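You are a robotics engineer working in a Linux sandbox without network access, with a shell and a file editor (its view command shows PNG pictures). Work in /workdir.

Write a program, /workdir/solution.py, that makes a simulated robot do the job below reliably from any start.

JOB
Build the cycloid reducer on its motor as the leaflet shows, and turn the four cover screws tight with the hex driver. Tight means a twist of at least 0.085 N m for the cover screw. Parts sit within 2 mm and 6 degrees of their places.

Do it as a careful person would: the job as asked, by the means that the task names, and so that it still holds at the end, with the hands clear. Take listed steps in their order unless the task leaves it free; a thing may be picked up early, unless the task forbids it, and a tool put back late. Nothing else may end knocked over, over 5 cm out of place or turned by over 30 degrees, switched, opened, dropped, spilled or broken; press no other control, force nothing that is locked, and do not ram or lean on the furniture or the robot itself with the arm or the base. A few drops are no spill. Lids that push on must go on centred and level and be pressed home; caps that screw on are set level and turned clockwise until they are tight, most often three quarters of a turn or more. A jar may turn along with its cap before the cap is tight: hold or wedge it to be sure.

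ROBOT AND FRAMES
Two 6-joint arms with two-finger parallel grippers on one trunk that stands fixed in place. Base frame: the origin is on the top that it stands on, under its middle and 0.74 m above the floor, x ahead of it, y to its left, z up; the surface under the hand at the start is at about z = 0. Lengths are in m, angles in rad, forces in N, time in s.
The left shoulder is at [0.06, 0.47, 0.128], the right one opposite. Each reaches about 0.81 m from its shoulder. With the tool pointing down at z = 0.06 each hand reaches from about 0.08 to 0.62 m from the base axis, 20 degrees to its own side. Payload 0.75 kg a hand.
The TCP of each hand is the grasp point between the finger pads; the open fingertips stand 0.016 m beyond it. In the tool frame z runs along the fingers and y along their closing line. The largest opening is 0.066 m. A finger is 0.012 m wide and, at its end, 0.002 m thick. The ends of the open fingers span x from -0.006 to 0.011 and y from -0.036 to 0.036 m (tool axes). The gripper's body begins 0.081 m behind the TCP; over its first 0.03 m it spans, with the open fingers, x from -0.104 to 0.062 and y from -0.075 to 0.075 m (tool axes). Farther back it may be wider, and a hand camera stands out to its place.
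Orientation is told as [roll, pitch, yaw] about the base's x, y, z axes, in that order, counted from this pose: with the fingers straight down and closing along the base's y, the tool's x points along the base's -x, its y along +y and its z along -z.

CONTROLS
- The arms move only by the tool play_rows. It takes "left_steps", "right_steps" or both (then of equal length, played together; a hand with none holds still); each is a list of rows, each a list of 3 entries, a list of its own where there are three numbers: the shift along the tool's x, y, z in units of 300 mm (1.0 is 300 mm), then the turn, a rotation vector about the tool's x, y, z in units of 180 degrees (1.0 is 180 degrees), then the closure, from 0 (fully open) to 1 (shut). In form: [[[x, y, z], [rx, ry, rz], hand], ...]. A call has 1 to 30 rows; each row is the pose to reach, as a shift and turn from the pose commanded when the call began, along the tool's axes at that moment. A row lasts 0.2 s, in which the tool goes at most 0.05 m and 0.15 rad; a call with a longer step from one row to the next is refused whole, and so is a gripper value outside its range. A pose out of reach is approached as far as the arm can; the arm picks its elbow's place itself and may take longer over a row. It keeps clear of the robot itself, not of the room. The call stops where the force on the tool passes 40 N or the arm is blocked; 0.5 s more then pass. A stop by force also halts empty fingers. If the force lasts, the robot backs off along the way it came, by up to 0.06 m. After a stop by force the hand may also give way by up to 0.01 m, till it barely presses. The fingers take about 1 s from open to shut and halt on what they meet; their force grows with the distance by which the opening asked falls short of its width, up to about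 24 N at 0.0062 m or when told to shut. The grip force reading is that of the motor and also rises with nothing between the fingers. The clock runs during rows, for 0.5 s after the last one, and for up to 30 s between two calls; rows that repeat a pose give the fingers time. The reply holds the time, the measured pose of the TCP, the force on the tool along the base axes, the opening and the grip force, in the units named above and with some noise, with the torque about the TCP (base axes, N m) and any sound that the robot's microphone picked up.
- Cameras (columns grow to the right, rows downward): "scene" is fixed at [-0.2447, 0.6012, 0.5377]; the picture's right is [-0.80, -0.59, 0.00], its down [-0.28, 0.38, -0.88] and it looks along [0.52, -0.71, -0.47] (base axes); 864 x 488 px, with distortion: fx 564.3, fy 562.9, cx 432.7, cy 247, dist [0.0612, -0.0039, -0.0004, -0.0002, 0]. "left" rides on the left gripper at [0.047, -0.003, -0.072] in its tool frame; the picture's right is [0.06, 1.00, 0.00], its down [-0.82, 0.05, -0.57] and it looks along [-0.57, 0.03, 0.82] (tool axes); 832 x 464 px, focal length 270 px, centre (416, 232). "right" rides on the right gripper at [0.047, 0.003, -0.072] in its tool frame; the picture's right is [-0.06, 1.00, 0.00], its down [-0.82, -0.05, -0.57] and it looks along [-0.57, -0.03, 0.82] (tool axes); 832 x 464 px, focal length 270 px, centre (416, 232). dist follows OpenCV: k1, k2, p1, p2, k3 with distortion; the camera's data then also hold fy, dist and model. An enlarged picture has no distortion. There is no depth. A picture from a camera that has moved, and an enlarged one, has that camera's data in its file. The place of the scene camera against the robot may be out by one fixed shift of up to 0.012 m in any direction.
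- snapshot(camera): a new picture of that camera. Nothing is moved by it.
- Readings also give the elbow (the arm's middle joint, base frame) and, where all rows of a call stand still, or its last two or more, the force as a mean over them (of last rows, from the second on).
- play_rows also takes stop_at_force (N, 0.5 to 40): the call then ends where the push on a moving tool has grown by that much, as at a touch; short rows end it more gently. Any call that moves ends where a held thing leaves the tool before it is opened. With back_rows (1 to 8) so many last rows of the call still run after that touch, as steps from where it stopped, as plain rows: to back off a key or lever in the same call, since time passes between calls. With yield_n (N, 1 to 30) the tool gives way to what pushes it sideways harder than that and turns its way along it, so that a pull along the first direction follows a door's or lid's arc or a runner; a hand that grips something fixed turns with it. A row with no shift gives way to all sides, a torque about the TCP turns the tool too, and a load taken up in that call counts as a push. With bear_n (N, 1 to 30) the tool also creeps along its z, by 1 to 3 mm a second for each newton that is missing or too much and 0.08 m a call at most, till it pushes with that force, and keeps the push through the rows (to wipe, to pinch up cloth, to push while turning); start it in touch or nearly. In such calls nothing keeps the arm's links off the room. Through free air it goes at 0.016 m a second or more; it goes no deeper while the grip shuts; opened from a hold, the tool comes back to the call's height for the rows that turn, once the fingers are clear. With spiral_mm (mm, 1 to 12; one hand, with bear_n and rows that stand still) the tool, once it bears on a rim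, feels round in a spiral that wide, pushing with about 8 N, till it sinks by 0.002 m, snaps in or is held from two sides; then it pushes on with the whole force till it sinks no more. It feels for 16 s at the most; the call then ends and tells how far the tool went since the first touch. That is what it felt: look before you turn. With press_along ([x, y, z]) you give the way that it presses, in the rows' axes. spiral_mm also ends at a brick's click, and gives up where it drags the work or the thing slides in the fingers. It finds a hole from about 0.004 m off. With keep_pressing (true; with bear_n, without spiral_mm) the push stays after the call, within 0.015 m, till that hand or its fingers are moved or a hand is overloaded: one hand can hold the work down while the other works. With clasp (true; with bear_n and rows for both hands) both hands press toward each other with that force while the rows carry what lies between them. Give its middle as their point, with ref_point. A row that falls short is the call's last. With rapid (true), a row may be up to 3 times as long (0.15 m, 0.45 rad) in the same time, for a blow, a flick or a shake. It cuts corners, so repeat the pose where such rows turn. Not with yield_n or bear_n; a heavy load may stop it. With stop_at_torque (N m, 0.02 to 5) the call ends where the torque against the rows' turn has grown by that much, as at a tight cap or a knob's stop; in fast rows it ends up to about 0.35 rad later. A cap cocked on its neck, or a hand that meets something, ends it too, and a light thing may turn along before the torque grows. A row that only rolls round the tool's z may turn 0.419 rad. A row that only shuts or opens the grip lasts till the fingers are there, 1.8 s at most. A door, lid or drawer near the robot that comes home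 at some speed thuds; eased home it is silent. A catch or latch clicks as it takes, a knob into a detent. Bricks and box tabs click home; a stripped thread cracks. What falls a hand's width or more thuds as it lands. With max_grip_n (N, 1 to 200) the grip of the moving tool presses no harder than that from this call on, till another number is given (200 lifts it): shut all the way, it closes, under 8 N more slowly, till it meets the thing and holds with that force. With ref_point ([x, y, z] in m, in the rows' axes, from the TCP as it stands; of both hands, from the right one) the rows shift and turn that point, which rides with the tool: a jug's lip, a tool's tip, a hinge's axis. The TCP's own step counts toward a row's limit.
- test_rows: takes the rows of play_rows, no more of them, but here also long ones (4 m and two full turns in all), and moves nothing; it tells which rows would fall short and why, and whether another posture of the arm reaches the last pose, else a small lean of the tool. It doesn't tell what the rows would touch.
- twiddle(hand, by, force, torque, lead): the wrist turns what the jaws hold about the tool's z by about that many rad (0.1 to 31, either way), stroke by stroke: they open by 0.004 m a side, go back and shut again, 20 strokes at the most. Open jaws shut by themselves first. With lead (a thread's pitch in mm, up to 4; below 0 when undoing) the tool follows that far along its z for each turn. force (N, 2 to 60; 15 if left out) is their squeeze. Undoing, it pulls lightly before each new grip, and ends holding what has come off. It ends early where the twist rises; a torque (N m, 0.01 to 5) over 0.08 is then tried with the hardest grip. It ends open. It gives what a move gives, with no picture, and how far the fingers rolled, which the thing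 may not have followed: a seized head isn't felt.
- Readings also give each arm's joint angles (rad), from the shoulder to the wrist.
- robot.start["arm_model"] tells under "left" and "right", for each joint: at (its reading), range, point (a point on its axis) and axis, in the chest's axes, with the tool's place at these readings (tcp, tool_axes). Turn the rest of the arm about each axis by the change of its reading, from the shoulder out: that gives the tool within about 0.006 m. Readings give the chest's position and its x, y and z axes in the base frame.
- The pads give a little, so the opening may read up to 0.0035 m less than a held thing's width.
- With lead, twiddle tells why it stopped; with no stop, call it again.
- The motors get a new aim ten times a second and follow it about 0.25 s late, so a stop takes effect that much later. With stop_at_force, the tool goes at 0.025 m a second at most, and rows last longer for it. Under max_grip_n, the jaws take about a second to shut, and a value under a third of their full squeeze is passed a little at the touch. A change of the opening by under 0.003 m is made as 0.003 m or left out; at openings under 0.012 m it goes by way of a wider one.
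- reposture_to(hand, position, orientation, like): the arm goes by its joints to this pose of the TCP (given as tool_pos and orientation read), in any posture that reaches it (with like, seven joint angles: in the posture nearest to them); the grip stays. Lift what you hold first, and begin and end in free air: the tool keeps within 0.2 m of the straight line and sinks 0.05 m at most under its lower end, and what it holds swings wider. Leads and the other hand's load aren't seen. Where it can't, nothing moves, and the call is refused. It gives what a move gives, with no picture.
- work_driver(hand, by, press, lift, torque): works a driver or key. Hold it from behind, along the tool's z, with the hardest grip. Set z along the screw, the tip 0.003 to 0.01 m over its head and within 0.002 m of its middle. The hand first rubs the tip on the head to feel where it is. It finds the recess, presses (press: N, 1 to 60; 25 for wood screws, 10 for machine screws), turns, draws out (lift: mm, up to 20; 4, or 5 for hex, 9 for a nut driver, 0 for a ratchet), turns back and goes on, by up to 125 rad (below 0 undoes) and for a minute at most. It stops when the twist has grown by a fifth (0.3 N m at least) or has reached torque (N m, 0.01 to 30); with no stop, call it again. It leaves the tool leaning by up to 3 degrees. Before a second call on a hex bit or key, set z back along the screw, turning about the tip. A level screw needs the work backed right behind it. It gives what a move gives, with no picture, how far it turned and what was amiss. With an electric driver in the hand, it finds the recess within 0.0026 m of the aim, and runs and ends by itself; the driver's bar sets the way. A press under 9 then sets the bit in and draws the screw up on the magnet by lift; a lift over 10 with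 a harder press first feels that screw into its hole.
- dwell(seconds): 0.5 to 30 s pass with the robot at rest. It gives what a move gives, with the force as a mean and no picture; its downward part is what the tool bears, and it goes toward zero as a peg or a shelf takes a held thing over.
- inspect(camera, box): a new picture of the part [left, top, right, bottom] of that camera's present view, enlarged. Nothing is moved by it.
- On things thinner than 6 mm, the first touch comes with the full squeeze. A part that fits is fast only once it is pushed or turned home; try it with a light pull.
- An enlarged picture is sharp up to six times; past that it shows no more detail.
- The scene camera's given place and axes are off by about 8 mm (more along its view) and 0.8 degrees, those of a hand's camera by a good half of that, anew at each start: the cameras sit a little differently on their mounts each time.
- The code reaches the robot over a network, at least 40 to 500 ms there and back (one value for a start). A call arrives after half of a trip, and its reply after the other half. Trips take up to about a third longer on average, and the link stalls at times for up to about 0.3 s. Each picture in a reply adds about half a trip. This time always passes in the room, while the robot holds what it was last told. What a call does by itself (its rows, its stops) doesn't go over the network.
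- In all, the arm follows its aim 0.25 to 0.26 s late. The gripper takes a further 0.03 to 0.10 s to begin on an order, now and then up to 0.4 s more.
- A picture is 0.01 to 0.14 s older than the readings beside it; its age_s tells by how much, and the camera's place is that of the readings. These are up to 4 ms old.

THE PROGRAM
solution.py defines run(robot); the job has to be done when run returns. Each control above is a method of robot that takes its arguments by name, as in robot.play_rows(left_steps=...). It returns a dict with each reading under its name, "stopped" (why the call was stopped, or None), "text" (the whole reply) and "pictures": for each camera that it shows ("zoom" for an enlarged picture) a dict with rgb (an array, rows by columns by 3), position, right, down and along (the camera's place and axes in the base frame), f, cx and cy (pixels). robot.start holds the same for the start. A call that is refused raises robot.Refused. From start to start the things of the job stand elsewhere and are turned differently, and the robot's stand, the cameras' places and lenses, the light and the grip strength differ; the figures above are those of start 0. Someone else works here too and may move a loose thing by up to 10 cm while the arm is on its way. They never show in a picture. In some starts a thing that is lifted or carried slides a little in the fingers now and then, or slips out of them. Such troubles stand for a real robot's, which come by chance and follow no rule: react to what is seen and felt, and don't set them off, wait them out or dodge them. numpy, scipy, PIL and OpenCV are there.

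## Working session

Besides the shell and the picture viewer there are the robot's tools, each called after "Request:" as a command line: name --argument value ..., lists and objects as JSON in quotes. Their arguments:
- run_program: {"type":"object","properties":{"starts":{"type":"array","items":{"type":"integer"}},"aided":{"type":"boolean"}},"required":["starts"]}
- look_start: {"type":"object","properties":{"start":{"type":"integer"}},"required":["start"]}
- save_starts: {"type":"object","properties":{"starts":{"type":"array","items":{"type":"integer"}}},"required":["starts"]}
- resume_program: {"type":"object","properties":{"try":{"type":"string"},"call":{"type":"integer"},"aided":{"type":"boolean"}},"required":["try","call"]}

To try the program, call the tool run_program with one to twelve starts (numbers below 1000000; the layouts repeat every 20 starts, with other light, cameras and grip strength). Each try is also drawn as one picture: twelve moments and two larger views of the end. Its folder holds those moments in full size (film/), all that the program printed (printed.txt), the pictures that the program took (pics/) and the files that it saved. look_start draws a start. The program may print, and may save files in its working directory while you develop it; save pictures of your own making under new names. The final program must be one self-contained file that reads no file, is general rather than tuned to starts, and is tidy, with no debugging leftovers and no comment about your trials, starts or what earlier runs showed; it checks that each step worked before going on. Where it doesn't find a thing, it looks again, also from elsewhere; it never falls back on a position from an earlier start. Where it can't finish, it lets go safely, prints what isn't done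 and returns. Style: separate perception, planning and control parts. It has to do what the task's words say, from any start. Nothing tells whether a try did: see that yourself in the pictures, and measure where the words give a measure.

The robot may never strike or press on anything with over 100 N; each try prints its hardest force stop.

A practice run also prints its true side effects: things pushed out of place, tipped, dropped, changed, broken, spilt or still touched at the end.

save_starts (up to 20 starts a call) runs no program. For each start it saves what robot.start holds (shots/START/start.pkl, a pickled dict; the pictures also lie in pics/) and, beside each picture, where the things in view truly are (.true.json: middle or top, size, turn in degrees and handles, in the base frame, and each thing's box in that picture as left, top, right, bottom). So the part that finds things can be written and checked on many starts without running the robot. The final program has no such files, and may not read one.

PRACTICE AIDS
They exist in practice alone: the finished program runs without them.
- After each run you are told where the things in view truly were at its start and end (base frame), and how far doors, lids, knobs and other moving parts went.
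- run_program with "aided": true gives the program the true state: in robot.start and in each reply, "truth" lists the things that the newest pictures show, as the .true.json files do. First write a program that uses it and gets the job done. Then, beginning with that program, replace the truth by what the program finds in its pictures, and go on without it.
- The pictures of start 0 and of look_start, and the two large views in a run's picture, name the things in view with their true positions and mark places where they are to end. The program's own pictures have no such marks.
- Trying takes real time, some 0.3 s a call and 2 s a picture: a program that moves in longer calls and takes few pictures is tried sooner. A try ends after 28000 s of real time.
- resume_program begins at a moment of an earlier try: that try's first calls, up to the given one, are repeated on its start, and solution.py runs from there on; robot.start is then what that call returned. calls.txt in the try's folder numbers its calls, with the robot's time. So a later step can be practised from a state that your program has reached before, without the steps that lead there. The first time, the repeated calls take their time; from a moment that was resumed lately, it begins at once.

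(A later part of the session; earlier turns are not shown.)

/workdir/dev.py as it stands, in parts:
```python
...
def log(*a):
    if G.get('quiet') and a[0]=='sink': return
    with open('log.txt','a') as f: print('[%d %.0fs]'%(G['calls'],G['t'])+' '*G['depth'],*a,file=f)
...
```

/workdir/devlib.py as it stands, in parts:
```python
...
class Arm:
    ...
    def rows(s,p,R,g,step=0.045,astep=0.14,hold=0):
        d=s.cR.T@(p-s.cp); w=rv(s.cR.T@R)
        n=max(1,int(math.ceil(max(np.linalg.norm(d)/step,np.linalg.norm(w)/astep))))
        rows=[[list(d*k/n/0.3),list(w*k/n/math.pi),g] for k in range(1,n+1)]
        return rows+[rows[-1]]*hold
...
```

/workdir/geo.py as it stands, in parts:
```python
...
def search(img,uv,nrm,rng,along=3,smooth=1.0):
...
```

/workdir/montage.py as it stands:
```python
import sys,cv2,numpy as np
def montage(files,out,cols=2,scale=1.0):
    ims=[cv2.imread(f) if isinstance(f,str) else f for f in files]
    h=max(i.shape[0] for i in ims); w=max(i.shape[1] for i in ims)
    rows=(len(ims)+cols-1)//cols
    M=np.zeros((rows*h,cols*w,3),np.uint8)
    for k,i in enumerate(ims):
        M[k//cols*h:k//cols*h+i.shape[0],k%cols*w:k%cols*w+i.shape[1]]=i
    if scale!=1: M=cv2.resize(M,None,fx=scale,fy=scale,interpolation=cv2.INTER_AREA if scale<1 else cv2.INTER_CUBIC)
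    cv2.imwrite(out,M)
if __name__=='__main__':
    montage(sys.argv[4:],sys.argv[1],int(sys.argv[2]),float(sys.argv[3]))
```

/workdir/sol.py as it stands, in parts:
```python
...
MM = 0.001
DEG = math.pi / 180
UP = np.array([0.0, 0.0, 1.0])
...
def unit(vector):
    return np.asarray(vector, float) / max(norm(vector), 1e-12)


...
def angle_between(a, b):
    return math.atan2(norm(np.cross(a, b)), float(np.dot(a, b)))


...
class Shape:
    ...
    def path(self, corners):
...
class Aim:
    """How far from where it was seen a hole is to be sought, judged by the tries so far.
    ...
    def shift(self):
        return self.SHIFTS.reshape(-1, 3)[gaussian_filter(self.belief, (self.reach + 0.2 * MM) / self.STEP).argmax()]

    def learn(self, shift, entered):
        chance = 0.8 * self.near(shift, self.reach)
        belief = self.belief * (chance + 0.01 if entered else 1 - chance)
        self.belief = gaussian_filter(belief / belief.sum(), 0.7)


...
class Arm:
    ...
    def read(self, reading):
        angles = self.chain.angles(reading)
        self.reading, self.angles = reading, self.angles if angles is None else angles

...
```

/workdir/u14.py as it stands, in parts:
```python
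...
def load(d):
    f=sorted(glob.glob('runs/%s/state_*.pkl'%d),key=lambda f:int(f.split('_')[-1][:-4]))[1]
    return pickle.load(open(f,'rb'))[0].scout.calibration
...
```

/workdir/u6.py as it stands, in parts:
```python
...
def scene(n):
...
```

```bash
cd /workdir && for d in 126 129 123 128; do echo == $d; grep -E "insert|learn|lower|hole|held_screw|TROUBLE|sink" runs/064_start$d/log.txt | awk '/insert/{n++} {print n": "$0}' | grep -E "^(5|4):" | head -0; done; grep -n "===== screw 1" -A75 runs/064_start126/log.txt | cut -c1-130 | tail -66
```

```text
== 126
== 129
== 123
== 128
196-[498 652s]  take -> w 8.9
197-[499 657s]  insert right lean 50
198-[500 657s]   090_held_screw 0.89/236 [ 0.3 -0.4 -2.  -2.8  0.1 -0. ] true-err [ 1.1 -2.9  0.7] tilt 4 0.2s
199-[501 657s]   091_assembly 0.86/149 [ 0.2  0.3  0.9  0.5  0.1 -0.1]  0.1s
200-[502 657s]   092_hole 0.89/57 [-0.4 -0.2  0.   0.  -0.   0. ]  0.0s
201-[505 661s]   sink -> [-0.4  0.3  1.4  0.3 -0.1 -0.1] trim [ 0.8 -0.3  0.7]
202-[510 666s]   lower -> [ 0.9  1.3  8.7  0.3 -1.   0.1] F[1.2, 6.5, 8.2]
203-[510 666s]   learn [0. 0.] [0.7 1. ]
204-[512 668s]   093_held_screw 0.90/235 [-0.1 -0.1  0.1 -0.4  0.3 -0.1] true-err [ 1.6 -3.4  0.8] tilt 1 0.2s
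205-[513 668s]   094_assembly 0.88/146 [ 0.4  0.4  0.1  0.7 -0.3 -0.1]  0.1s
206-[514 668s]   095_hole 0.93/42 [-0.1  0.   0.  -0.  -0.   0. ]  0.0s
207-[517 672s]   sink -> [-0.4 -0.3 -2.4 -0.1 -0.   0. ] trim [ 0.7 -0.3  1.4]
208-[520 676s]   lower -> [ 0.1  0.2  8.9 -0.1 -0.6  0.2] F[-0.4, 2.7, 5.7]
209-[520 676s]   learn [-0.2 -0.2] [-0.1 -0.1]
210-[522 677s]   096_held_screw 0.82/240 [-0.   0.2 -0.1  1.2  0.8  0.1] true-err [ 1.4 -3.4  0.2] tilt 2 0.2s
211-[523 677s]   097_assembly 0.87/153 [ 0.  -0.1  0.3  0.7 -0.1 -0. ]  0.1s
212-[524 677s]   098_hole 0.93/43 [-0.1 -0.   0.  -0.  -0.  -0. ]  0.0s
213-[527 682s]   sink -> [ 0.4 -0.3 -0.1 -0.1  0.1 -0.2] trim [-0.1 -0.1  0.8]
214-[535 689s]   lower -> [ 0.1 -0.4  0.6 -0.2 -0.   0.1] F[-2.7, -8.4, -1.4]
215-[539 693s]  099_placed_screw 0.98/191 [-0.1  0.2 -0.9 -0.5  0.9  0. ] true-err [ 1.  -3.6  0. ] tilt 0 0.0s
216-[539 693s] fit ===== screw 2
217-[543 706s]  100_fallen_screw 0.98/178 [-1.   1.4 -0.7 -0.  -0.   1.1] true-err [-1.1 -4.6 -0.2] tilt 81 0.1s
218-[543 706s]  take right screw at [ 542. -271.    5.] lean 30 cost 1.3
219-[546 710s]   101_resting_screw 0.98/180 [-0.1  0.4 -0.9 -0.  -0.  -0.1] true-err [-1.2 -4.2 -0.4] tilt 81 0.0s
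220-[549 714s]   sink -> [-0.5 -0.5 -1.4  0.1 -0.2 -0. ] trim [0.6 0.4 1.4]
221-[554 720s]   lower -> [ 0.4 -0.5 -0.7 -0.  -0.3 -0. ] F[2.4, 0.8, 3.1]
222-[556 723s]  take -> w 10.0
223-[556 723s]  set_down [ 125.4 -139.4    2.9]
224-[561 735s]   sink -> [-0.7 -1.  -0.7 -0.5 -0.  -0. ] trim [ 0.1 -0.9  0.5]
225-[564 738s]   lower -> [-0.1 -0.7  0.   0.2  0.   0.1] F[0.3, 0.4, 8.9]
226-[570 745s]  102_fallen_screw 0.98/188 [ 0.7  0.4  0.2  0.  -0.  -1.9] true-err [-0.3 -1.6  0.7] tilt 81 0.1s
227-[570 745s]  take left screw at [ 121. -130.    5.] lean 32 cost 0.0
228-[574 757s]   103_resting_screw 1.00/120 [ 0.6  1.1 -1.2  0.   0.   0.1] true-err [ 0.4 -0.5 -0.5] tilt 81 0.0s
229-[577 761s]   sink -> [-0.1 -0.   0.6 -0.1  0.   0.1] trim [1.6 0.8 0.3]
230-[582 767s]   lower -> [-0.3  1.1 -0.7  0.   0.   0. ] F[-0.5, 8.8, 5.5]
231-[584 769s]  take -> w 8.9
232-[585 776s]  insert left lean 50
233-[586 776s]   104_held_screw 0.79/227 [-1.8 -0.8 -1.5  1.3  1.5  0.1] true-err [ 0.7 -2.  -1.2] tilt 3 0.2s
234-[587 776s]   105_assembly 0.70/298 [ 0.6  1.5  0.5  0.4 -0.2  0.3]  0.1s
235-[588 776s]   106_hole 0.80/70 [ 0.3 -0.1  0.   0.   0.  -0. ]  0.0s
236-[591 779s]   sink -> [-0.5  0.3  0.4 -0.  -0.   0.2] trim [0.6 0.4 0.8]
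237-[598 786s]   lower -> [ 0.1 -0.9 -1.2 -0.3 -0.1  0.1] F[-0.9, 0.8, 3.2]
238-[602 790s]  107_placed_screw 0.98/191 [-0.6  0.  -2.   0.3 -1.  -0. ] true-err [ 1.  -1.8 -1.4] tilt 0 0.0s
239-[602 790s] fit ===== screw 3
240-[605 797s]  108_fallen_screw 0.97/174 [-0.   0.1 -0.1 -0.   0.   3. ] true-err [-0.1 -2.9  0.4] tilt 81 0.1s
241-[605 797s]  take right screw at [ 265. -185.    5.] lean 15 cost 0.8
242-[608 803s]   109_resting_screw 0.99/186 [ 0.1  0.3 -1.1 -0.   0.  -0. ] true-err [ 0.  -2.6 -0.6] tilt 81 0.0s
243-[611 807s]   sink -> [-0.3  0.   0.2  0.   0.1 -0.2] trim [ 0.6 -0.8 -0.1]
244-[616 813s]   lower -> [ 0.1 -0.8  0.4  0.  -0.1  0.3] F[0.6, 2.9, 10.1]
245-[618 815s]  take -> w 21.5
246-[618 815s]  set_down [190.9 -80.    2.9]
247-[622 823s]   sink -> [-0.3  0.2 -0.1  0.  -0.   0. ] trim [0.9 0.4 0.9]
248-[625 826s]   lower -> [ 0.   0.6 -1.1  0.1 -0.1  0. ] F[-0.8, 0.7, 7.3]
249-[631 833s]  110_fallen_screw 0.98/182 [ 1.7  1.   0.   0.   0.  -0.6] true-err [-0.3 -2.   0.6] tilt 81 0.1s
250-[631 833s]  take right screw at [182. -79.   5.] lean 32 cost 0.0
251-[634 838s]   111_resting_screw 0.99/120 [-0.6  0.5  0.1  0.   0.   0.1] true-err [-0.9 -1.5  0.6] tilt 81 0.0s
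252-[637 842s]   sink -> [ 0.   0.1 -0.5 -0.   0.   0.1] trim [-0.2 -0.9  0.5]
253-[642 848s]   lower -> [-0.8 -0.6  0.3 -0.  -0.1  0. ] F[-1.2, 3.0, 5.1]
254-[644 850s]  take -> w 8.9
255-[645 855s]  insert right lean 49
256-[646 855s]   112_held_screw 0.83/235 [-0.1  0.1 -1.6  0.5  0.2 -0. ] true-err [-0.2 -2.6 -0.6] tilt 1 0.2s
257-[647 855s]   113_assembly 0.79/286 [-0.4 -0.2  0.1 -0.1 -0.2 -0. ]  0.1s
258-[648 855s]   114_hole 0.71/69 [ 0.3 -0.3  0.  -0.   0.   0. ]  0.0s
259-[651 859s]   sink -> [-0.4  0.5 -0.2  0.   0.1  0.3] trim [-0.  -0.4  0.9]
260-[659 867s]   lower -> [-0.1  0.6 -0.2  0.1 -0.2 -0. ] F[1.9, 2.2, 0.1]
261-[663 870s]  115_placed_screw 0.96/191 [-0.   0.5 -0.2 -0.3 -0.6  0. ] true-err [ 0.3 -2.6 -0.1] tilt 0 0.1s
```

```bash
cd /workdir && cat > u43.py <<'E'
import re,glob,sys
for f in sorted(glob.glob(sys.argv[1]+'/log.txt')):
    L=open(f).read().split('\n');on=False;rows=[]
    def flush():
        if len(rows)>int(sys.argv[2]):
            print(f.split('/')[1],head)
            for r in rows: print('   ',r)
    for l in L:
        if '=====' in l: kind=re.search(r'===== (\w+)',l).group(1)
        m=re.search(r'insert (\w+) lean (\d+)',l)
        if m and kind=='screw': flush();on=True;rows=[];head=l;continue
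        if not on: continue
        v=lambda: ' '.join('%4.1f'%float(x) for x in re.search(r'\[([^\]]*)\]',l.split(']',1)[1]).group(1).split()[:3])
        if 'held_screw' in l: cur='%s held %s [%s] e[%s] t%s'%(l.split()[2][:3],l.split()[3],v(),re.search(r'true-err \[([^\]]*)\]',l).group(1) if 'true-err' in l else '',l.split('tilt')[-1].split()[0])
        elif 'assembly' in l: cur+=' as[%s]'%v()[:9]
        elif '_hole' in l: cur+=' h %s[%s]'%(l.split()[3][:4],v()[:9])
        elif 'lower' in l: rows.append(cur+' L[%s]'%v())
        elif 'learn' in l: rows[-1]+=' '+l.split('learn')[1]
        elif 'placed' in l or 'TROUBLE' in l: flush();rows=[];on=False
E
python3 u43.py 'runs/064*' 4 | cut -c1-175
```

```text
064_start123 [221 396s]  insert left lean 50
    042 held 0.77/235 [-0.3 -0.0 -1.7] e[-3.2 -1.6 -0.9] t3 as[ 1.1 -0.0] h 0.96[-0.4  1.0] L[ 0.4 -1.0  7.9]  [0. 0.] [ 0.2 -0.6]
    045 held 0.75/236 [-0.1 -0.1 -0.2] e[-3.3 -1.8 -0.5] t1 as[ 0.7  0.0] h 0.88[-0.4  0.8] L[ 1.3 -1.4  8.5]  [-0.2  0.2] [ 1.2 -0.9]
    048 held 0.73/237 [ 0.1  0.0  0.1] e[-3.8 -1.7 -0.9] t1 as[ 0.8 -0.2] h 0.85[-0.1  1.2] L[ 0.0 -0.3  8.8]  [-0.2  0.4] [-0.4  0.5]
    051 held 0.72/237 [ 0.0 -0.0 -0.0] e[-3.5 -1.9 -0.3] t1 as[ 0.9 -0.1] h 0.96[-0.5  1.0] L[ 0.3 -1.2  8.4]  [0.  0.2] [0. 0.]
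    054 held 0.71/237 [ 0.0  0.0  0.0] e[-2.9 -1.7 -0.3] t1 as[ 1.0  0.0] h 0.90[-0.3  0.7] L[ 0.5 -0.7  8.4]  [-0.2  0.2] [0.4 0.7]
    057 held 0.70/237 [ 0.0  0.1 -0.0] e[-3.8 -1.6 -0.9] t1 as[ 0.8  0.1] h 0.94[-0.3  0.9] L[ 0.2 -0.2  8.7]  [-0.8 -0.4] [-0.7 -0.5]
    060 held 0.71/237 [ 0.0 -0.0 -0.0] e[-3.8 -2.  -0.2] t1 as[ 0.9  0.1] h 0.84[-0.2  0.9] L[ 0.5  0.0  8.4]  [-0.6  0.4] [-0.3  1.2]
    063 held 0.71/237 [ 0.0  0.0 -0.0] e[-3.8 -1.8 -1.2] t1 as[ 0.7 -0.0] h 0.96[ 0.4  0.6] L[-0.9 -0.3 -1.0]
064_start126 [316 463s]  insert left lean 49
    052 held 0.84/231 [ 1.5 -0.4  1.0] e[ 1.  -3.9 -1. ] t1 as[-0.3  0.2] h 0.81[-0.6 -0.1] L[ 0.2 -1.8  9.4]  [0. 0.] [-0.1 -1.3]
    055 held 0.85/231 [-0.0  0.0  0.0] e[ 1.  -3.2 -0.5] t0 as[-0.5 -0.0] h 0.96[-0.6 -0.7] L[ 1.1 -0.1  9.4]  [0.  0.2] [0.5 0.7]
    058 held 0.86/231 [-0.0  0.0  0.1] e[ 0.8 -3.4 -1.1] t1 as[-0.7  0.4] h 0.83[-0.8 -0.5] L[ 0.7 -0.7  9.5]  [-0.2  0. ] [-0.3  0.4]
    061 held 0.84/231 [-0.0 -0.0 -0.1] e[ 0.5 -2.9 -0.9] t1 as[-0.5  0.3] h 0.93[-0.8 -0.5] L[ 0.7 -0.3  9.4]  [ 0.  -0.2] [-0.3 -0.2]
    064 held 0.81/231 [ 0.0 -0.0 -0.1] e[ 0.2 -4.1 -1. ] t0 as[-0.6 -0.1] h 0.89[-0.6 -0.7] L[ 0.6 -1.3  9.1]  [ 0.6 -0.2] [ 0.9 -0.4]
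    067 held 0.81/231 [ 0.0  0.0 -0.1] e[ 1.2 -3.5 -1.2] t1 as[-0.4  0.1] h 1.00[-0.6 -0.7] L[ 0.5 -0.0  9.1]  [-0.6  0.2] [-0.5  0.8]
    070 held 0.84/233 [-0.0  0.0  0.0] e[ 0.6 -4.1 -1.1] t0 as[-0.6  0.1] h 0.81[-0.7 -0.5] L[-0.5 -0.7  9.7]  [-0.6 -0.4] [-1.6 -1. ]
    073 held 0.84/233 [-0.1  0.1  0.1] e[ 0.5 -3.8 -0.4] t1 as[-0.5  0.2] h 0.95[-0.6 -0.7] L[ 0.8 -0.7  9.2]  [0.6 0. ] [0.7 0.3]
    076 held 0.84/233 [-0.1 -0.0  0.0] e[ 0.8 -3.3 -0.5] t1 as[-0.7  0.3] h 0.82[-0.6 -0.3] L[-1.0 -0.9  9.2]  [-0.4 -0.4] [-1.6 -1. ]
    079 held 0.85/233 [ 0.0 -0.0 -0.0] e[ 0.2 -3.5 -1.3] t1 as[-0.4  0.2] h 0.88[-0.6 -0.6] L[ 0.4 -0.7  9.3]  [ 0.4 -0.6] [-0.4 -0.4]
    082 held 0.86/235 [-0.1  0.0  0.0] e[ 0.4 -3.3 -1.5] t1 as[-0.6  0.1] h 0.82[-0.7 -0.4] L[ 0.2 -0.4  9.8]  [ 1.  -0.4] [ 0.9 -0.9]
    085 held 0.82/234 [ 0.0 -0.0  0.2] e[ 0.6 -3.7 -1. ] t0 as[-0.4  0.4] h 0.75[-0.6 -0.3] L[ 0.7 -0.5  9.6]  [-0.2  1.2] [-0.3  1. ]
064_start128 [361 524s]  insert right lean 49
    060 held 0.81/236 [ 1.3 -0.2 -1.9] e[ 6.4 -4.1 -0.4] t1 as[-0.7  0.5] h 0.75[-0.1 -0.1] L[ 0.5  0.3  9.4]  [0. 0.] [ 0.3 -0.1]
    063 held 0.79/239 [-0.1 -0.0 -0.0] e[ 6.8 -3.4 -0.5] t1 as[-0.4  0.3] h 0.75[-0.3 -0.4] L[ 0.2  0.3  9.2]  [-0.2  0. ] [-0.1  0. ]
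    066 held 0.77/241 [-0.1 -0.0 -0.0] e[ 6.9 -3.8 -0.5] t0 as[-0.5  0.3] h 0.68[-0.3 -0.2] L[-0.2  1.0  9.5]  [-0.2  0. ] [-0.5  0.9]
    069 held 0.77/243 [-0.1  0.0  0.1] e[ 6.1 -3.8 -0.8] t0 as[-0.7  0.3] h 0.67[-0.3 -0.5] L[-0.1  0.5  9.9]  [ 0.  -0.4] [-0.3 -0.8]
    072 held 0.77/243 [ 0.0  0.0 -0.0] e[ 6.1 -4.1  0.1] t0 as[-0.5  0.4] h 0.60[-0.4 -0.3] L[ 0.5  0.1  9.6]  [0.6 0.2] [1.3 0.3]
    075 held 0.77/243 [ 0.0  0.0 -0.0] e[ 6.9 -3.9 -0.6] t0 as[-0.4  0.3] h 0.59[-0.1  0.0] L[-0.1 -0.1  9.7]  [-0.4  0. ] [-0.6 -0.3]
    078 held 0.72/243 [-0.0 -0.0  0.0] e[ 6.  -3.7  0. ] t0 as[-0.6  0.4] h 0.65[-0.2 -0.5] L[ 0.0  0.8  9.2]  [0.2 0.6] [0.1 0.9]
    081 held 0.76/245 [-0.0  0.0 -0.0] e[ 6.6 -3.9 -0.8] t0 as[-0.6  0.4] h 0.85[-0.2  0.0] L[ 1.4 -0.1  1.7]
064_start129 [212 310s]  insert left lean 50
    040 held 0.76/237 [ 0.4  0.0 -0.7] e[-12.2   2.4  -0.6] t2 as[ 0.2 -0.6] h 1.00[ 1.1  0.5] L[ 1.0 -1.1 12.0]  [0. 0.] [-0.1 -1.4]
    043 held 0.78/238 [-0.1 -0.1  0.0] e[-12.5   2.6   0.3] t1 as[-0.0 -0.5] h 1.00[ 1.0  0.5] L[-0.4  0.3 11.8]  [0.  0.2] [-0.5  0.4]
    046 held 0.75/238 [ 0.0 -0.0 -0.0] e[-13.1   2.6  -0.8] t1 as[ 0.3 -0.8] h 1.00[ 0.8  0.6] L[-0.0 -1.9 11.0]  [0.4 0. ] [0.6 0.8]
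    049 held 0.73/237 [-0.0 -0.0 -0.1] e[-12.9   2.5  -0.2] t1 as[ 0.1 -0.5] h 1.00[ 0.8  0.6] L[ 0.1 -1.9 10.6]  [ 0.2 -0.2] [0.1 0.2]
    052 held 0.76/239 [-0.1  0.0  0.1] e[-12.5   2.6  -0.1] t2 as[ 0.4 -0.6] h 1.00[ 0.8  0.6] L[ 0.3 -1.0 10.8]  [ 0.2 -0.4] [-0.1 -0.2]
    055 held 0.72/240 [-0.0  0.0  0.1] e[-13.    2.5  -0.3] t1 as[ 0.4 -0.4] h 0.91[ 0.8  0.6] L[ 1.0 -1.8 10.8]  [ 0.6 -0.4] [ 0.7 -1.3]
    058 held 0.71/242 [-0.0  0.0  0.0] e[-13.    2.6  -0.2] t1 as[ 0.3 -0.5] h 0.89[ 0.8  0.6] L[ 0.1 -2.3 10.8]  [-0.8  0. ] [-2.  -0.8]
    061 held 0.75/242 [-0.0 -0.0  0.1] e[-12.6   2.4   0.2] t1 as[ 0.1 -0.5] h 1.00[ 1.0  0.5] L[ 0.6 -2.0 10.8]  [0.6 0.2] [ 0.5 -1. ]
    064 held 0.75/241 [-0.1 -0.0 -0.1] e[-12.4   2.2  -0.6] t1 as[ 0.3 -0.4] h 0.92[ 0.8  0.6] L[-0.0  1.2  0.2]
064_start129 [352 460s]  insert left lean 49
    072 held 0.77/236 [ 0.1 -0.4  0.6] e[-13.6   2.2  -0.5] t3 as[ 0.1 -1.2] h 1.00[-0.5  0.5] L[-0.7 -1.8  8.5]  [0. 0.] [-1.1 -1.5]
    075 held 0.83/236 [-0.1  0.0  0.1] e[-13.    2.   -0.1] t1 as[ 0.1 -1.5] h 0.95[-0.7  0.6] L[ 0.8 -0.4  8.7]  [0. 0.] [-0.2 -0.5]
    078 held 0.79/236 [ 0.0  0.0 -0.1] e[-13.7   3.   -0.6] t1 as[-0.0 -1.4] h 0.87[-0.5  0.6] L[ 0.7 -1.3  8.1]  [0.2 0.4] [-0.2 -0.4]
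    081 held 0.84/235 [-0.0  0.0  0.1] e[-13.5   2.9  -0.5] t1 as[ 0.3  0.3] h 0.73[-0.6 -1.1] L[ 1.0  0.5  4.7]  [0.2 0.4] [0.4 1. ]
    084 held 0.78/232 [ 0.0  0.0 -0.0] e[-13.7   2.6  -0.1] t0 as[ 0.3 -1.4] h 0.69[-0.6  0.3] L[ 1.5  0.5  4.6]  [0.2 0.2] [1.2 1. ]
    087 held 0.77/241 [-0.4  0.3  0.1] e[-12.6   2.7  -0.1] t3 as[ 0.7 -1.3] h 0.78[-0.7  0.6] L[ 1.3 -0.4  8.5]  [-0.2  0.2] [-0.4 -0.1]
    090 held 0.78/241 [-0.0  0.0  0.1] e[-13.7   2.6   0.5] t0 as[ 0.1 -1.3] h 0.97[-0.6  0.6] L[ 0.9 -1.6  8.1]  [ 0.6 -0.2] [ 0.5 -0.6]
    093 held 0.80/241 [-0.0 -0.0  0.0] e[-13.3   2.2   0.4] t1 as[-0.0 -1.4] h 1.00[-0.6  0.6] L[ 1.3 -0.5  7.6]  [-0.6  0.6] [-0.1  0.4]
    096 held 0.78/241 [ 0.0 -0.0  0.0] e[-13.6   2.7  -0.3] t1 as[ 0.3 -1.2] h 0.92[-0.7  0.7] L[ 0.4 -0.4  7.9]  [-1.   0.6] [-0.7  0.5]
    099 held 0.75/241 [ 0.0 -0.0 -0.1] e[-13.6   2.6  -0.7] t1 as[ 0.1 -1.6] h 0.95[-0.6  0.6] L[-0.7  0.5  8.0]  [ 1.2 -0.4] [0.2 0.4]
    102 held 0.78/241 [-0.1  0.0  0.1] e[-13.6   2.3  -0.6] t1 as[ 0.3 -1.5] h 1.00[-0.6  0.6] L[ 0.5 -0.4  8.2]  [ 1.2 -0.6] [ 0.6 -0.4]
    105 held 0.78/241 [ 0.0 -0.0 -0.0] e[-13.7   2.1  -0.5] t1 as[ 0.1  0.2] h 1.00[-0.8 -0.5] L[ 1.0 -0.5  6.6]  [-1.4  0.6] [-0.6  0.3]
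064_start136 [324 459s]  insert left lean 43
    057 held 0.79/209 [-0.0 -0.3 -3.4] e[-16.5  -2.2  -1.1] t1 as[ 0.0  0.5] h 0.96[-0.1 -0.4] L[ 0.3 -0.3  8.7]  [0. 0.] [ 0.6 -0.2]
    060 held 0.78/211 [-0.0  0.1 -0.0] e[-15.9  -2.6  -2. ] t2 as[ 0.2  0.5] h 0.78[-0.2 -0.5] L[-0.3  0.4  8.9]  [-0.2  0.2] [-0.4  0.8]
    063 held 0.75/209 [ 0.0  0.1 -0.2] e[-16.   -2.8  -1.9] t1 as[ 0.3  0.5] h 0.84[-0.3 -0.1] L[ 0.1 -0.6  8.9]  [-0.2 -0.2] [-0.3 -0.3]
    066 held 0.76/209 [-0.0 -0.0  0.1] e[-15.7  -3.   -1.8] t1 as[ 0.3  0.3] h 0.88[-0.4 -0.2] L[ 0.1 -0.3  9.2]  [0.2 0. ] [ 0.3 -0.2]
    069 held 0.76/211 [-0.1  0.0  0.1] e[-16.4  -2.9  -1.2] t1 as[-0.1  0.5] h 0.83[ 0.0 -0.6] L[ 1.3 -1.5 -0.6]
```

```bash
cd /workdir && cat > u44.py <<'E'
from dev import *
import re,glob
num=lambda s:np.array([float(x) for x in s.split()])
for f in sorted(glob.glob(sys.argv[1]+'/log.txt')):
    d=os.path.dirname(f);kind=None;on=False
    for l in open(f).read().split('\n'):
        if '=====' in l: kind=re.search(r'===== (\w+)',l).group(1)
        if re.search(r'insert (\w+) lean',l) and kind=='screw': on=True;aim=Aim(0.7*MM);n=0;side=l.split()[3];es=[];continue
        if not on: continue
        br=re.findall(r'\[([^\]]*)\]',l)
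        if 'held_screw' in l:
            _,a,_,P,truth=pickle.load(open(d+'/fits/'+l.split()[2]+'.pkl','rb'));H=a[2];n+=1
            if len(br)>2: es.append(num(br[2])[:2])
        elif '_hole' in l: hole=pickle.load(open(d+'/fits/'+l.split()[2]+'.pkl','rb'))[3][:3,3]
        elif 'lower' in l: L=num(br[1])
        elif 'learn' in l: aim.learn(np.r_[num(br[2]),0]*MM,False)
        elif 'TROUBLE' in l: on=False
        elif 'placed' in l:
            on=False;off=L[:2]+aim.shift[:2]*1000;u=unit(H[:3,2]*(1,1,0))[:2];v=unit(H[:3,1]*(1,1,0))[:2]
            pe=num(br[2])[:2];e=np.mean(es,0)-pe
            print(d[-3:],side[0],'n',n,'entry u %.1f v %.1f'%(off@u,off@v),' held-placed err u %.1f v %.1f'%(e@u,e@v),'z %.1f'%L[2],'rot',L[3:],'held tilt %.1f'%(angle_between(P[:3,2],UP)/DEG))
E
python3 u44.py 'runs/064*' | cut -c1-175
```

```text
121 r n 1 entry u -0.4 v -1.6  held-placed err u 0.6 v -0.2 z 0.4 rot [ 0.2 -0.3  0.2] held tilt 1.1
121 r n 1 entry u -0.0 v -1.0  held-placed err u 0.3 v -0.4 z -0.7 rot [-0.1 -0.1  0.1] held tilt 0.8
121 l n 1 entry u 0.5 v 0.0  held-placed err u 0.5 v 0.5 z -0.6 rot [-0.1 -0.1  0.2] held tilt 1.2
121 r n 1 entry u -0.3 v -0.6  held-placed err u 0.2 v 0.6 z -1.2 rot [ 0.1 -0.   0.2] held tilt 0.9
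123 l n 8 entry u 0.3 v -0.1  held-placed err u 0.6 v 0.1 z -1.0 rot [ 0.1 -0.1 -0.2] held tilt 1.2
123 r n 2 entry u -0.1 v -1.2  held-placed err u 0.0 v 0.3 z -0.2 rot [ 0.3  0.  -0.1] held tilt 0.2
123 l n 1 entry u 0.4 v 0.1  held-placed err u 0.6 v 0.3 z -1.0 rot [-0.   0.3 -0.3] held tilt 0.3
123 r n 2 entry u -1.1 v -0.7  held-placed err u -0.6 v 0.1 z 0.7 rot [ 0.1 -0.5  0.2] held tilt 0.3
125 l n 1 entry u -0.8 v 0.4  held-placed err u -0.2 v -0.2 z -0.6 rot [-0.3 -0.   0.1] held tilt 3.0
125 l n 1 entry u 0.3 v 0.4  held-placed err u 0.7 v -0.4 z -1.6 rot [-0.1  0.1  0.2] held tilt 2.0
125 l n 1 entry u 0.3 v 1.1  held-placed err u 0.1 v 0.9 z -1.3 rot [-0.2 -0.1 -0.2] held tilt 1.4
125 l n 3 entry u -0.5 v -0.3  held-placed err u -0.1 v 0.0 z -0.9 rot [-0.3  0.   0.4] held tilt 0.9
126 r n 1 entry u -0.0 v 0.4  held-placed err u 0.3 v -0.1 z 0.3 rot [ 0.3 -0.2 -0. ] held tilt 0.9
126 r n 3 entry u 0.0 v 0.6  held-placed err u 0.3 v -0.5 z 0.6 rot [-0.2 -0.   0.1] held tilt 2.1
126 l n 1 entry u 0.4 v -0.8  held-placed err u 0.4 v -0.0 z -1.2 rot [-0.3 -0.1  0.1] held tilt 2.1
126 r n 1 entry u 0.4 v 0.5  held-placed err u 0.4 v -0.3 z -0.2 rot [ 0.1 -0.2 -0. ] held tilt 0.5
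128 r n 1 entry u 1.6 v 0.9  held-placed err u 0.5 v -0.3 z -0.2 rot [ 0.1 -0.1 -0.2] held tilt 0.5
128 r n 1 entry u 0.1 v -0.1  held-placed err u -0.1 v 0.3 z 0.1 rot [ 0.2 -0.3 -0. ] held tilt 1.7
128 r n 8 entry u 2.2 v 0.3  held-placed err u 0.5 v -0.1 z 1.7 rot [ 0.3 -0.  -0.1] held tilt 0.4
128 l n 3 entry u -0.9 v -1.7  held-placed err u 0.4 v 0.4 z -1.2 rot [ 0.5 -0.   0.2] held tilt 0.1
129 l n 9 entry u -1.3 v -1.4  held-placed err u -0.1 v 0.2 z 0.2 rot [ 0.2 -0.3  0.5] held tilt 0.8
129 l n 2 entry u 0.2 v 0.1  held-placed err u 0.1 v -0.1 z 0.6 rot [ 0.  -0.2 -0.3] held tilt 1.9
129 r n 4 entry u 1.4 v 1.8  held-placed err u -0.1 v 0.2 z -1.0 rot [-0.2  0.2 -0.4] held tilt 0.5
129 r n 1 entry u -0.0 v 0.6  held-placed err u -0.1 v 0.9 z -0.2 rot [ 0.2  0.3 -0.5] held tilt 0.7
136 r n 1 entry u -0.0 v -1.6  held-placed err u -0.1 v -0.5 z 0.7 rot [ 0.2 -0.3  0.5] held tilt 3.9
136 r n 2 entry u -0.6 v -1.5  held-placed err u 0.6 v -0.1 z 1.9 rot [ 0.2 -0.1  0. ] held tilt 1.1
136 l n 5 entry u -0.4 v 1.7  held-placed err u 0.2 v 0.4 z -0.6 rot [-0.3 -0.2 -0.2] held tilt 0.7
136 r n 1 entry u 0.4 v 0.1  held-placed err u 0.0 v 0.4 z 0.4 rot [ 0.1  0.1 -0.1] held tilt 0.6
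```

```bash
cd /workdir && ls runs/064_start126/fits | sed -n 120,135p | tr '\n' ' '; python3 montage.py v/m.png 2 0.9 runs/064_start126/fits/061_held_screw.jpg runs/064_start126/fits/063_hole.jpg runs/064_start128/fits/066_held_screw.jpg runs/064_start128/fits/068_hole.jpg
```

```text
060_hole.pkl 061_held_screw.jpg 061_held_screw.pkl 062_assembly.jpg 062_assembly.pkl 063_hole.jpg 063_hole.pkl 064_held_screw.jpg 064_held_screw.pkl 065_assembly.jpg 065_assembly.pkl 066_hole.jpg 066_hole.pkl 067_held_screw.jpg 067_held_screw.pkl 068_assembly.jpg 
```

View /workdir/v/m.png

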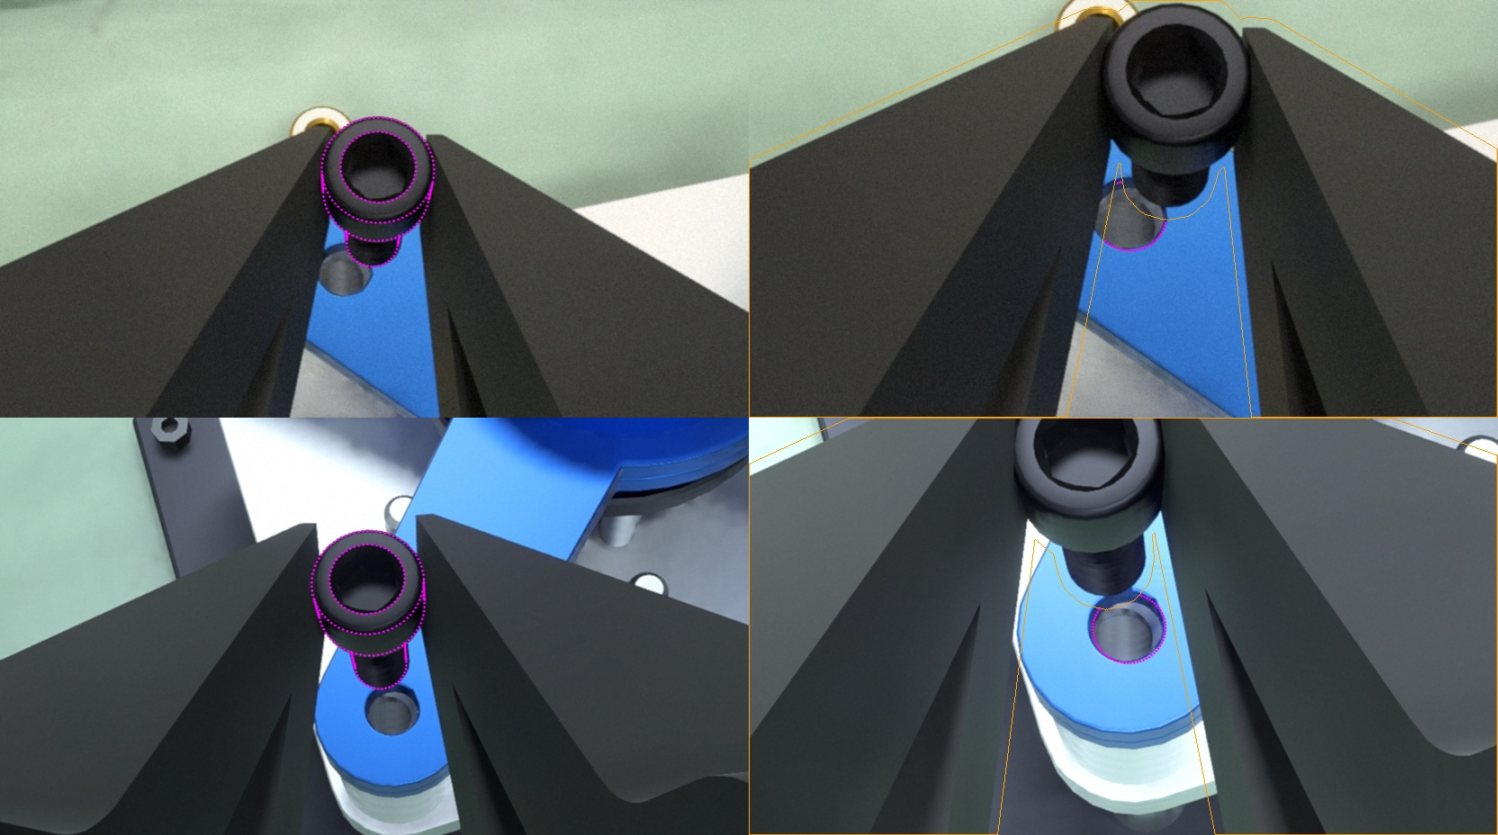

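```bash
cd /workdir && grep -n -A22 "insert left lean 49" runs/064_start126/log.txt | head -24 | cut -c1-150; cat > solution.py <<'E'
import numpy as np, cv2
def run(robot):
    r=robot.inspect(camera='left',box=[340,130,500,220]);cv2.imwrite('a.png',r['pictures']['zoom']['rgb'][...,::-1])
    print([t for t in r['truth'] if 'screw' in t['name'] or 'cover' in t['name']]);print(r['text'][:600])
E
python3 - <<'E'
from dev import *
_,a,_,P,truth=pickle.load(open('runs/064_start126/fits/061_held_screw.pkl','rb'));h=pickle.load(open('runs/064_start126/fits/063_hole.pkl','rb'))[3]
np.set_printoptions(precision=3)
print(P[:3,3]*1000,P[:3,2],h[:3,3]*1000,a[0].camera[:3,3]*1000, a[0].cx,a[0].cy,a[0].f)
E
```

```text
112:[316 463s]  insert left lean 49
113-[317 463s]   052_held_screw 0.84/231 [ 1.5 -0.4  1.   0.2 -0.9  0. ] true-err [ 1.  -3.9 -1. ] tilt 1 0.2s
114-[318 463s]   053_assembly 0.81/171 [-0.3  0.2  0.3  0.7  0.   0. ]  0.1s
115-[319 463s]   054_hole 0.81/57 [-0.6 -0.1  0.   0.  -0.  -0. ]  0.0s
116-[322 467s]   sink -> [-0.7 -1.5  0.8  0.2 -0.1 -0.6] trim [ 0.7 -0.6  1.3]
117-[326 471s]   lower -> [ 0.2 -1.8  9.4 -0.3 -0.5 -0.2] F[-0.7, -0.2, 6.2]
118-[326 471s]   learn [0. 0.] [-0.1 -1.3]
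119-[328 473s]   055_held_screw 0.85/231 [-0.   0.   0.   0.2  0.2 -0. ] true-err [ 1.  -3.2 -0.5] tilt 0 0.2s
120-[329 473s]   056_assembly 0.78/164 [-0.5 -0.   0.4  0.5  0.1 -0. ]  0.1s
121-[330 473s]   057_hole 0.96/23 [-0.6 -0.7  0.  -0.  -0.   0. ]  0.0s
122-[333 477s]   sink -> [ 0.3  0.1 -0.8  0.1 -0.2 -0.1] trim [1.3 1.  1.4]
123-[337 481s]   lower -> [ 1.1 -0.1  9.4 -0.1 -0.5  0. ] F[-0.7, -1.2, 7.7]
124-[337 481s]   learn [0.  0.2] [0.5 0.7]
125-[339 483s]   058_held_screw 0.86/231 [-0.   0.   0.1  0.2 -0.2  0. ] true-err [ 0.8 -3.4 -1.1] tilt 1 0.2s
126-[340 483s]   059_assembly 0.80/162 [-0.7  0.4  0.6  0.5  0.3 -0. ]  0.1s
127-[341 483s]   060_hole 0.83/36 [-0.8 -0.5  0.   0.  -0.   0. ]  0.0s
128-[344 487s]   sink -> [ 0.5  0.8  1.1 -0.  -0.2  0. ] trim [1.2 0.2 1.6]
129-[348 491s]   lower -> [ 0.7 -0.7  9.5 -0.1 -0.4  0. ] F[-1.5, 2.2, 6.7]
130-[348 491s]   learn [-0.2  0. ] [-0.3  0.4]
131-[350 492s]   061_held_screw 0.84/231 [-0.  -0.  -0.1 -0.2  0.2  0. ] true-err [ 0.5 -2.9 -0.9] tilt 1 0.2s
132-[351 492s]   062_assembly 0.78/170 [-0.5  0.3  0.3  0.6  0.1 -0. ]  0.1s
133-[352 492s]   063_hole 0.93/28 [-0.8 -0.5  0.  -0.  -0.   0. ]  0.0s
134-[355 496s]   sink -> [-0.3 -0.1 -0.7  0.1 -0.1 -0.1] trim [0.8 0.  1.5]Traceback (most recent call last):
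  File "<stdin>", line 4, in <module>
AttributeError: 'View' object has no attribute 'cx'
```

Request:
resume_program --try "064_start126" --call 348 --aided true

```text
start 126: the program ran to its end; ended at 491 s after 1 calls; force stops 1, the hardest at 40 N; side effects: cy screw2 is still touched; picture: runs/065_start126/film.png
truly, at the start (base frame, m): ring roller middle [0.41, -0.139, 0.008], turned 43.0 degrees; ring roller middle [0.422, 0.015, 0.008], turned -27.0 degrees; ring roller middle [0.244, 0.181, 0.008], turned 141.0 degrees; ring roller middle [0.241, 0.374, 0.008], turned -71.0 degrees; ring roller middle [0.398, 0.234, 0.008], turned 22.0 degrees; ring roller middle [0.193, 0.074, 0.008], turned -14.0 degrees; ring roller middle [0.103, 0.302, 0.008], turned -104.0 degrees; eccentric cam middle [0.293, 0.143, 0.009], turned -105.0 degrees; cycloid disc middle [0.389, 0.133, 0.009], turned -152.0 degrees; output flange middle [0.128, -0.039, 0.025], turned -52.0 degrees; output bearing middle [0.403, -0.212, 0.006], turned 159.0 degrees; reducer cover middle [0.255, -0.459, 0.01], turned 54.0 degrees; cover screw middle [0.265, -0.182, 0.004], turned 108.0 degrees; cover screw middle [0.203, -0.046, 0.004], turned -63.0 degrees; cover screw middle [0.543, -0.266, 0.004], turned 76.0 degrees; cover screw middle [0.4, -0.314, 0.004], turned 26.0 degrees
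truly, at the end (base frame, m): ring roller middle [0.41, -0.139, 0.008], turned 43.0 degrees; ring roller middle [0.422, 0.015, 0.008], turned -27.0 degrees; ring roller middle [0.244, 0.181, 0.008], turned 141.0 degrees; ring roller middle [0.241, 0.374, 0.008], turned -71.0 degrees; ring roller middle [0.398, 0.234, 0.008], turned 22.0 degrees; ring roller middle [0.193, 0.074, 0.008], turned -14.0 degrees; ring roller middle [0.103, 0.302, 0.008], turned -104.0 degrees; eccentric cam middle [0.293, 0.143, 0.009], turned -105.0 degrees; cycloid disc middle [0.389, 0.133, 0.009], turned -152.0 degrees; output flange middle [0.32, -0.03, 0.085], turned -30.0 degrees; output bearing middle [0.32, -0.03, 0.087], turned -172.0 degrees; reducer cover middle [0.32, -0.031, 0.096], turned 90.0 degrees; cover screw middle [0.265, -0.182, 0.004], turned 108.0 degrees; cover screw middle [0.369, 0.019, 0.104], turned 180.0 degrees; cover screw middle [0.543, -0.266, 0.004], turned 76.0 degrees; cover screw middle [0.372, -0.082, 0.094], turned -42.0 degrees
[{'name': 'reducer cover', 'centre': [0.32, -0.031, 0.096], 'size': [0.125, 0.125, 0.02], 'yaw': 90.0, 'tilt': 0, 'foot_top_z': [0.086, 0.106]}, {'name': 'cover screw', 'centre': [0.265, -0.182, 0.004], 'size': [0.01, 0.01, 0.022], 'yaw': 108.0, 'tilt': 81, 'foot_top_z': [-0.004, 0.012]}, {'name': 'cover screw', 'centre': [0.369, 0.019, 0.104], 'size': [0.01, 0.01, 0.022], 'yaw': 180.0, 'tilt': 0, 'foot_top_z': [0.093, 0.115]}, {'name': 'cover screw', 'centre': [0.543, -0.266, 0.004], 'size': [0.01, 0.01, 0.022], 'yaw': 76.0, 'tilt': 81, 'foot_top_z': [-0.004, 0.012]}, {'name': 'cover screw', 'centre': [0.372, -0.082, 0.094], 'size': [0.01, 0.01, 0.022], 'yaw': -42.0, 'tilt': 0, 'foot_top_z': [0.083, 0.105]}]
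5.15 times; it has an f, cx and cy of its own
```

```bash
cd /workdir && python3 - <<'E'
from dev import *
np.set_printoptions(precision=3)
for k in ('052','061','082'):
    _,a,_,P,truth=pickle.load(open('runs/064_start126/fits/%s_held_screw.pkl'%k,'rb'));n,b,_,h,_=pickle.load(open('runs/064_start126/fits/%03d_hole.pkl'%(int(k)+2),'rb'))
    print(P[:3,3]*1000,P[:3,2],'hole',h[:3,3]*1000,'cam',a[0].camera[:3,3]*1000,b[0].camera[:3,3]*1000)
    print([ (t['centre'],t['tilt']) for t in truth if 'screw' in t['name'] or 'cover' in t['name']])
job,_=pickle.load(open(sorted(__import__('glob').glob('runs/064_start126/state_3*.pkl'))[0],'rb'))
print(job.scene.fixtures['motor'])
E
grep -n "motor\|find_fix" runs/064_start126/log.txt | cut -c1-200 | tail -22; grep -n placed_screw runs/064_start126/log.txt
```

```text
[372.096  17.177 115.048] [-0.011 -0.005  1.   ] hole [372.23   18.454  93.591] cam [338.37   26.543 224.04 ] [338.268  26.642 223.535]
[([0.32, -0.031, 0.096], 0), ([0.265, -0.182, 0.004], 81), ([0.371, 0.021, 0.127], 1), ([0.543, -0.266, 0.004], 81), ([0.372, -0.082, 0.094], 0)]
[368.324  16.086 116.137] [0.013 0.002 1.   ] hole [371.918  18.076  93.385] cam [336.867  26.502 225.584] [336.864  26.299 225.992]
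[([0.32, -0.031, 0.096], 0), ([0.265, -0.182, 0.004], 81), ([0.368, 0.019, 0.128], 1), ([0.543, -0.266, 0.004], 81), ([0.372, -0.082, 0.094], 0)]
[369.266  15.882 116.481] [ 0.012 -0.018  1.   ] hole [371.895  18.071  93.465] cam [335.613  24.209 225.238] [335.613  24.21  225.541]
[([0.32, -0.031, 0.096], 0), ([0.265, -0.182, 0.004], 81), ([0.369, 0.019, 0.129], 1), ([0.543, -0.266, 0.004], 81), ([0.372, -0.082, 0.094], 0)]
3:[35 40s] 003_motor 0.65/1319 [   6.4   -7.5   -6.2    2.9    1.8 -100. ]  2.9s
4:[37 45s] 004_motor 0.69/1302 [ 0.5  0.3  0.9 -0.3  0.2  0.1]  0.3s
5:[40 52s] 005_motor 0.78/1300 [-5.7 10.9  2.2  2.   2.2 -2.2]  2.8s
6:[42 57s] 006_motor 0.84/1322 [ 1.2  1.4 -0.1  0.3 -0.2  0. ]  0.2s
7:[44 61s] 007_motor 0.88/1279 [-0.   0.2  0.2  0.1 -0.1  0. ]  0.3s
8:[46 64s] 008_motor 0.87/1297 [-0.1 -0.2  0.  -0.  -0.1 -0. ]  0.3s
9:[46 64s] find_fixtures -> True {'rack': ([199.0, -258.0], 90), 'leaflet': ([475.0, -24.0], -4), 'stand': ([283.0, -256.0], 90)}
10:[49 74s] 009_motor 0.68/1223 [ 0.1  0.  -0.3 -0.   0.1  0. ]  0.2s
11:[51 77s] 010_motor 0.74/1256 [ 0.   0.8 -0.5 -0.2 -0.1 -0. ]  0.3s
12:[53 80s] 011_motor 0.69/1250 [ 0.4  0.6 -0.4 -0.3 -0.1 -0.1]  0.2s
13:[55 86s] 012_motor 0.72/1246 [-0.1 -1.7  1.   0.2 -0.2  0.1]  0.2s
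14:[57 88s] 013_motor 0.70/1256 [-0.  -0.2 -0.1  0.1 -0.1  0.1]  0.2s
15:[60 97s] 014_motor 0.86/1166 [-0.   0.2 -0.4 -0.  -0.   0. ]  0.3s
16:[62 100s] 015_motor 0.82/1269 [ 0.2  0.1 -0.   0.1 -0.  -0. ]  0.3s
17:[64 102s] 016_motor 0.86/1226 [-0.1  0.1  0.1  0.  -0.  -0. ]  0.2s
18:[66 105s] 017_motor 0.87/1125 [ 0.1  0.2  0.3 -0.1 -0.  -0. ]  0.2s
19:[68 109s] 018_motor 0.83/1101 [-0.1 -0.2 -0.1 -0.   0.   0. ]  0.2s
20:[70 113s] 019_motor 0.86/1132 [-0.2  0.2 -0.1  0.1  0.1  0. ]  0.2s
21:[72 116s] 020_motor 0.82/1220 [-0.   0.3  0.3 -0.  -0.   0. ]  0.2s
22:[74 118s] 021_motor 0.83/1246 [ 0.1  0.2  0.2 -0.1 -0.  -0. ]  0.2s
23:[74 118s] find_fixtures -> True {'rack': ([199.0, -258.0], 90), 'leaflet': ([474.0, -29.0], -4), 'stand': ([283.0, -258.0], 90), 'motor': ([321.0, -33.0], -90)}
95:[271 390s]  047_placed_screw 0.96/191 [ 0.2  0.3  0.5 -1.1 -0.7 -0. ] true-err [ 0.6 -3.2  0.2] tilt 0 0.0s
215:[539 693s]  099_placed_screw 0.98/191 [-0.1  0.2 -0.9 -0.5  0.9  0. ] true-err [ 1.  -3.6  0. ] tilt 0 0.0s
238:[602 790s]  107_placed_screw 0.98/191 [-0.6  0.  -2.   0.3 -1.  -0. ] true-err [ 1.  -1.8 -1.4] tilt 0 0.0s
261:[663 870s]  115_placed_screw 0.96/191 [-0.   0.5 -0.2 -0.3 -0.6  0. ] true-err [ 0.3 -2.6 -0.1] tilt 0 0.1sTraceback (most recent call last):
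  File "<stdin>", line 7, in <module>
IndexError: list index out of range
```

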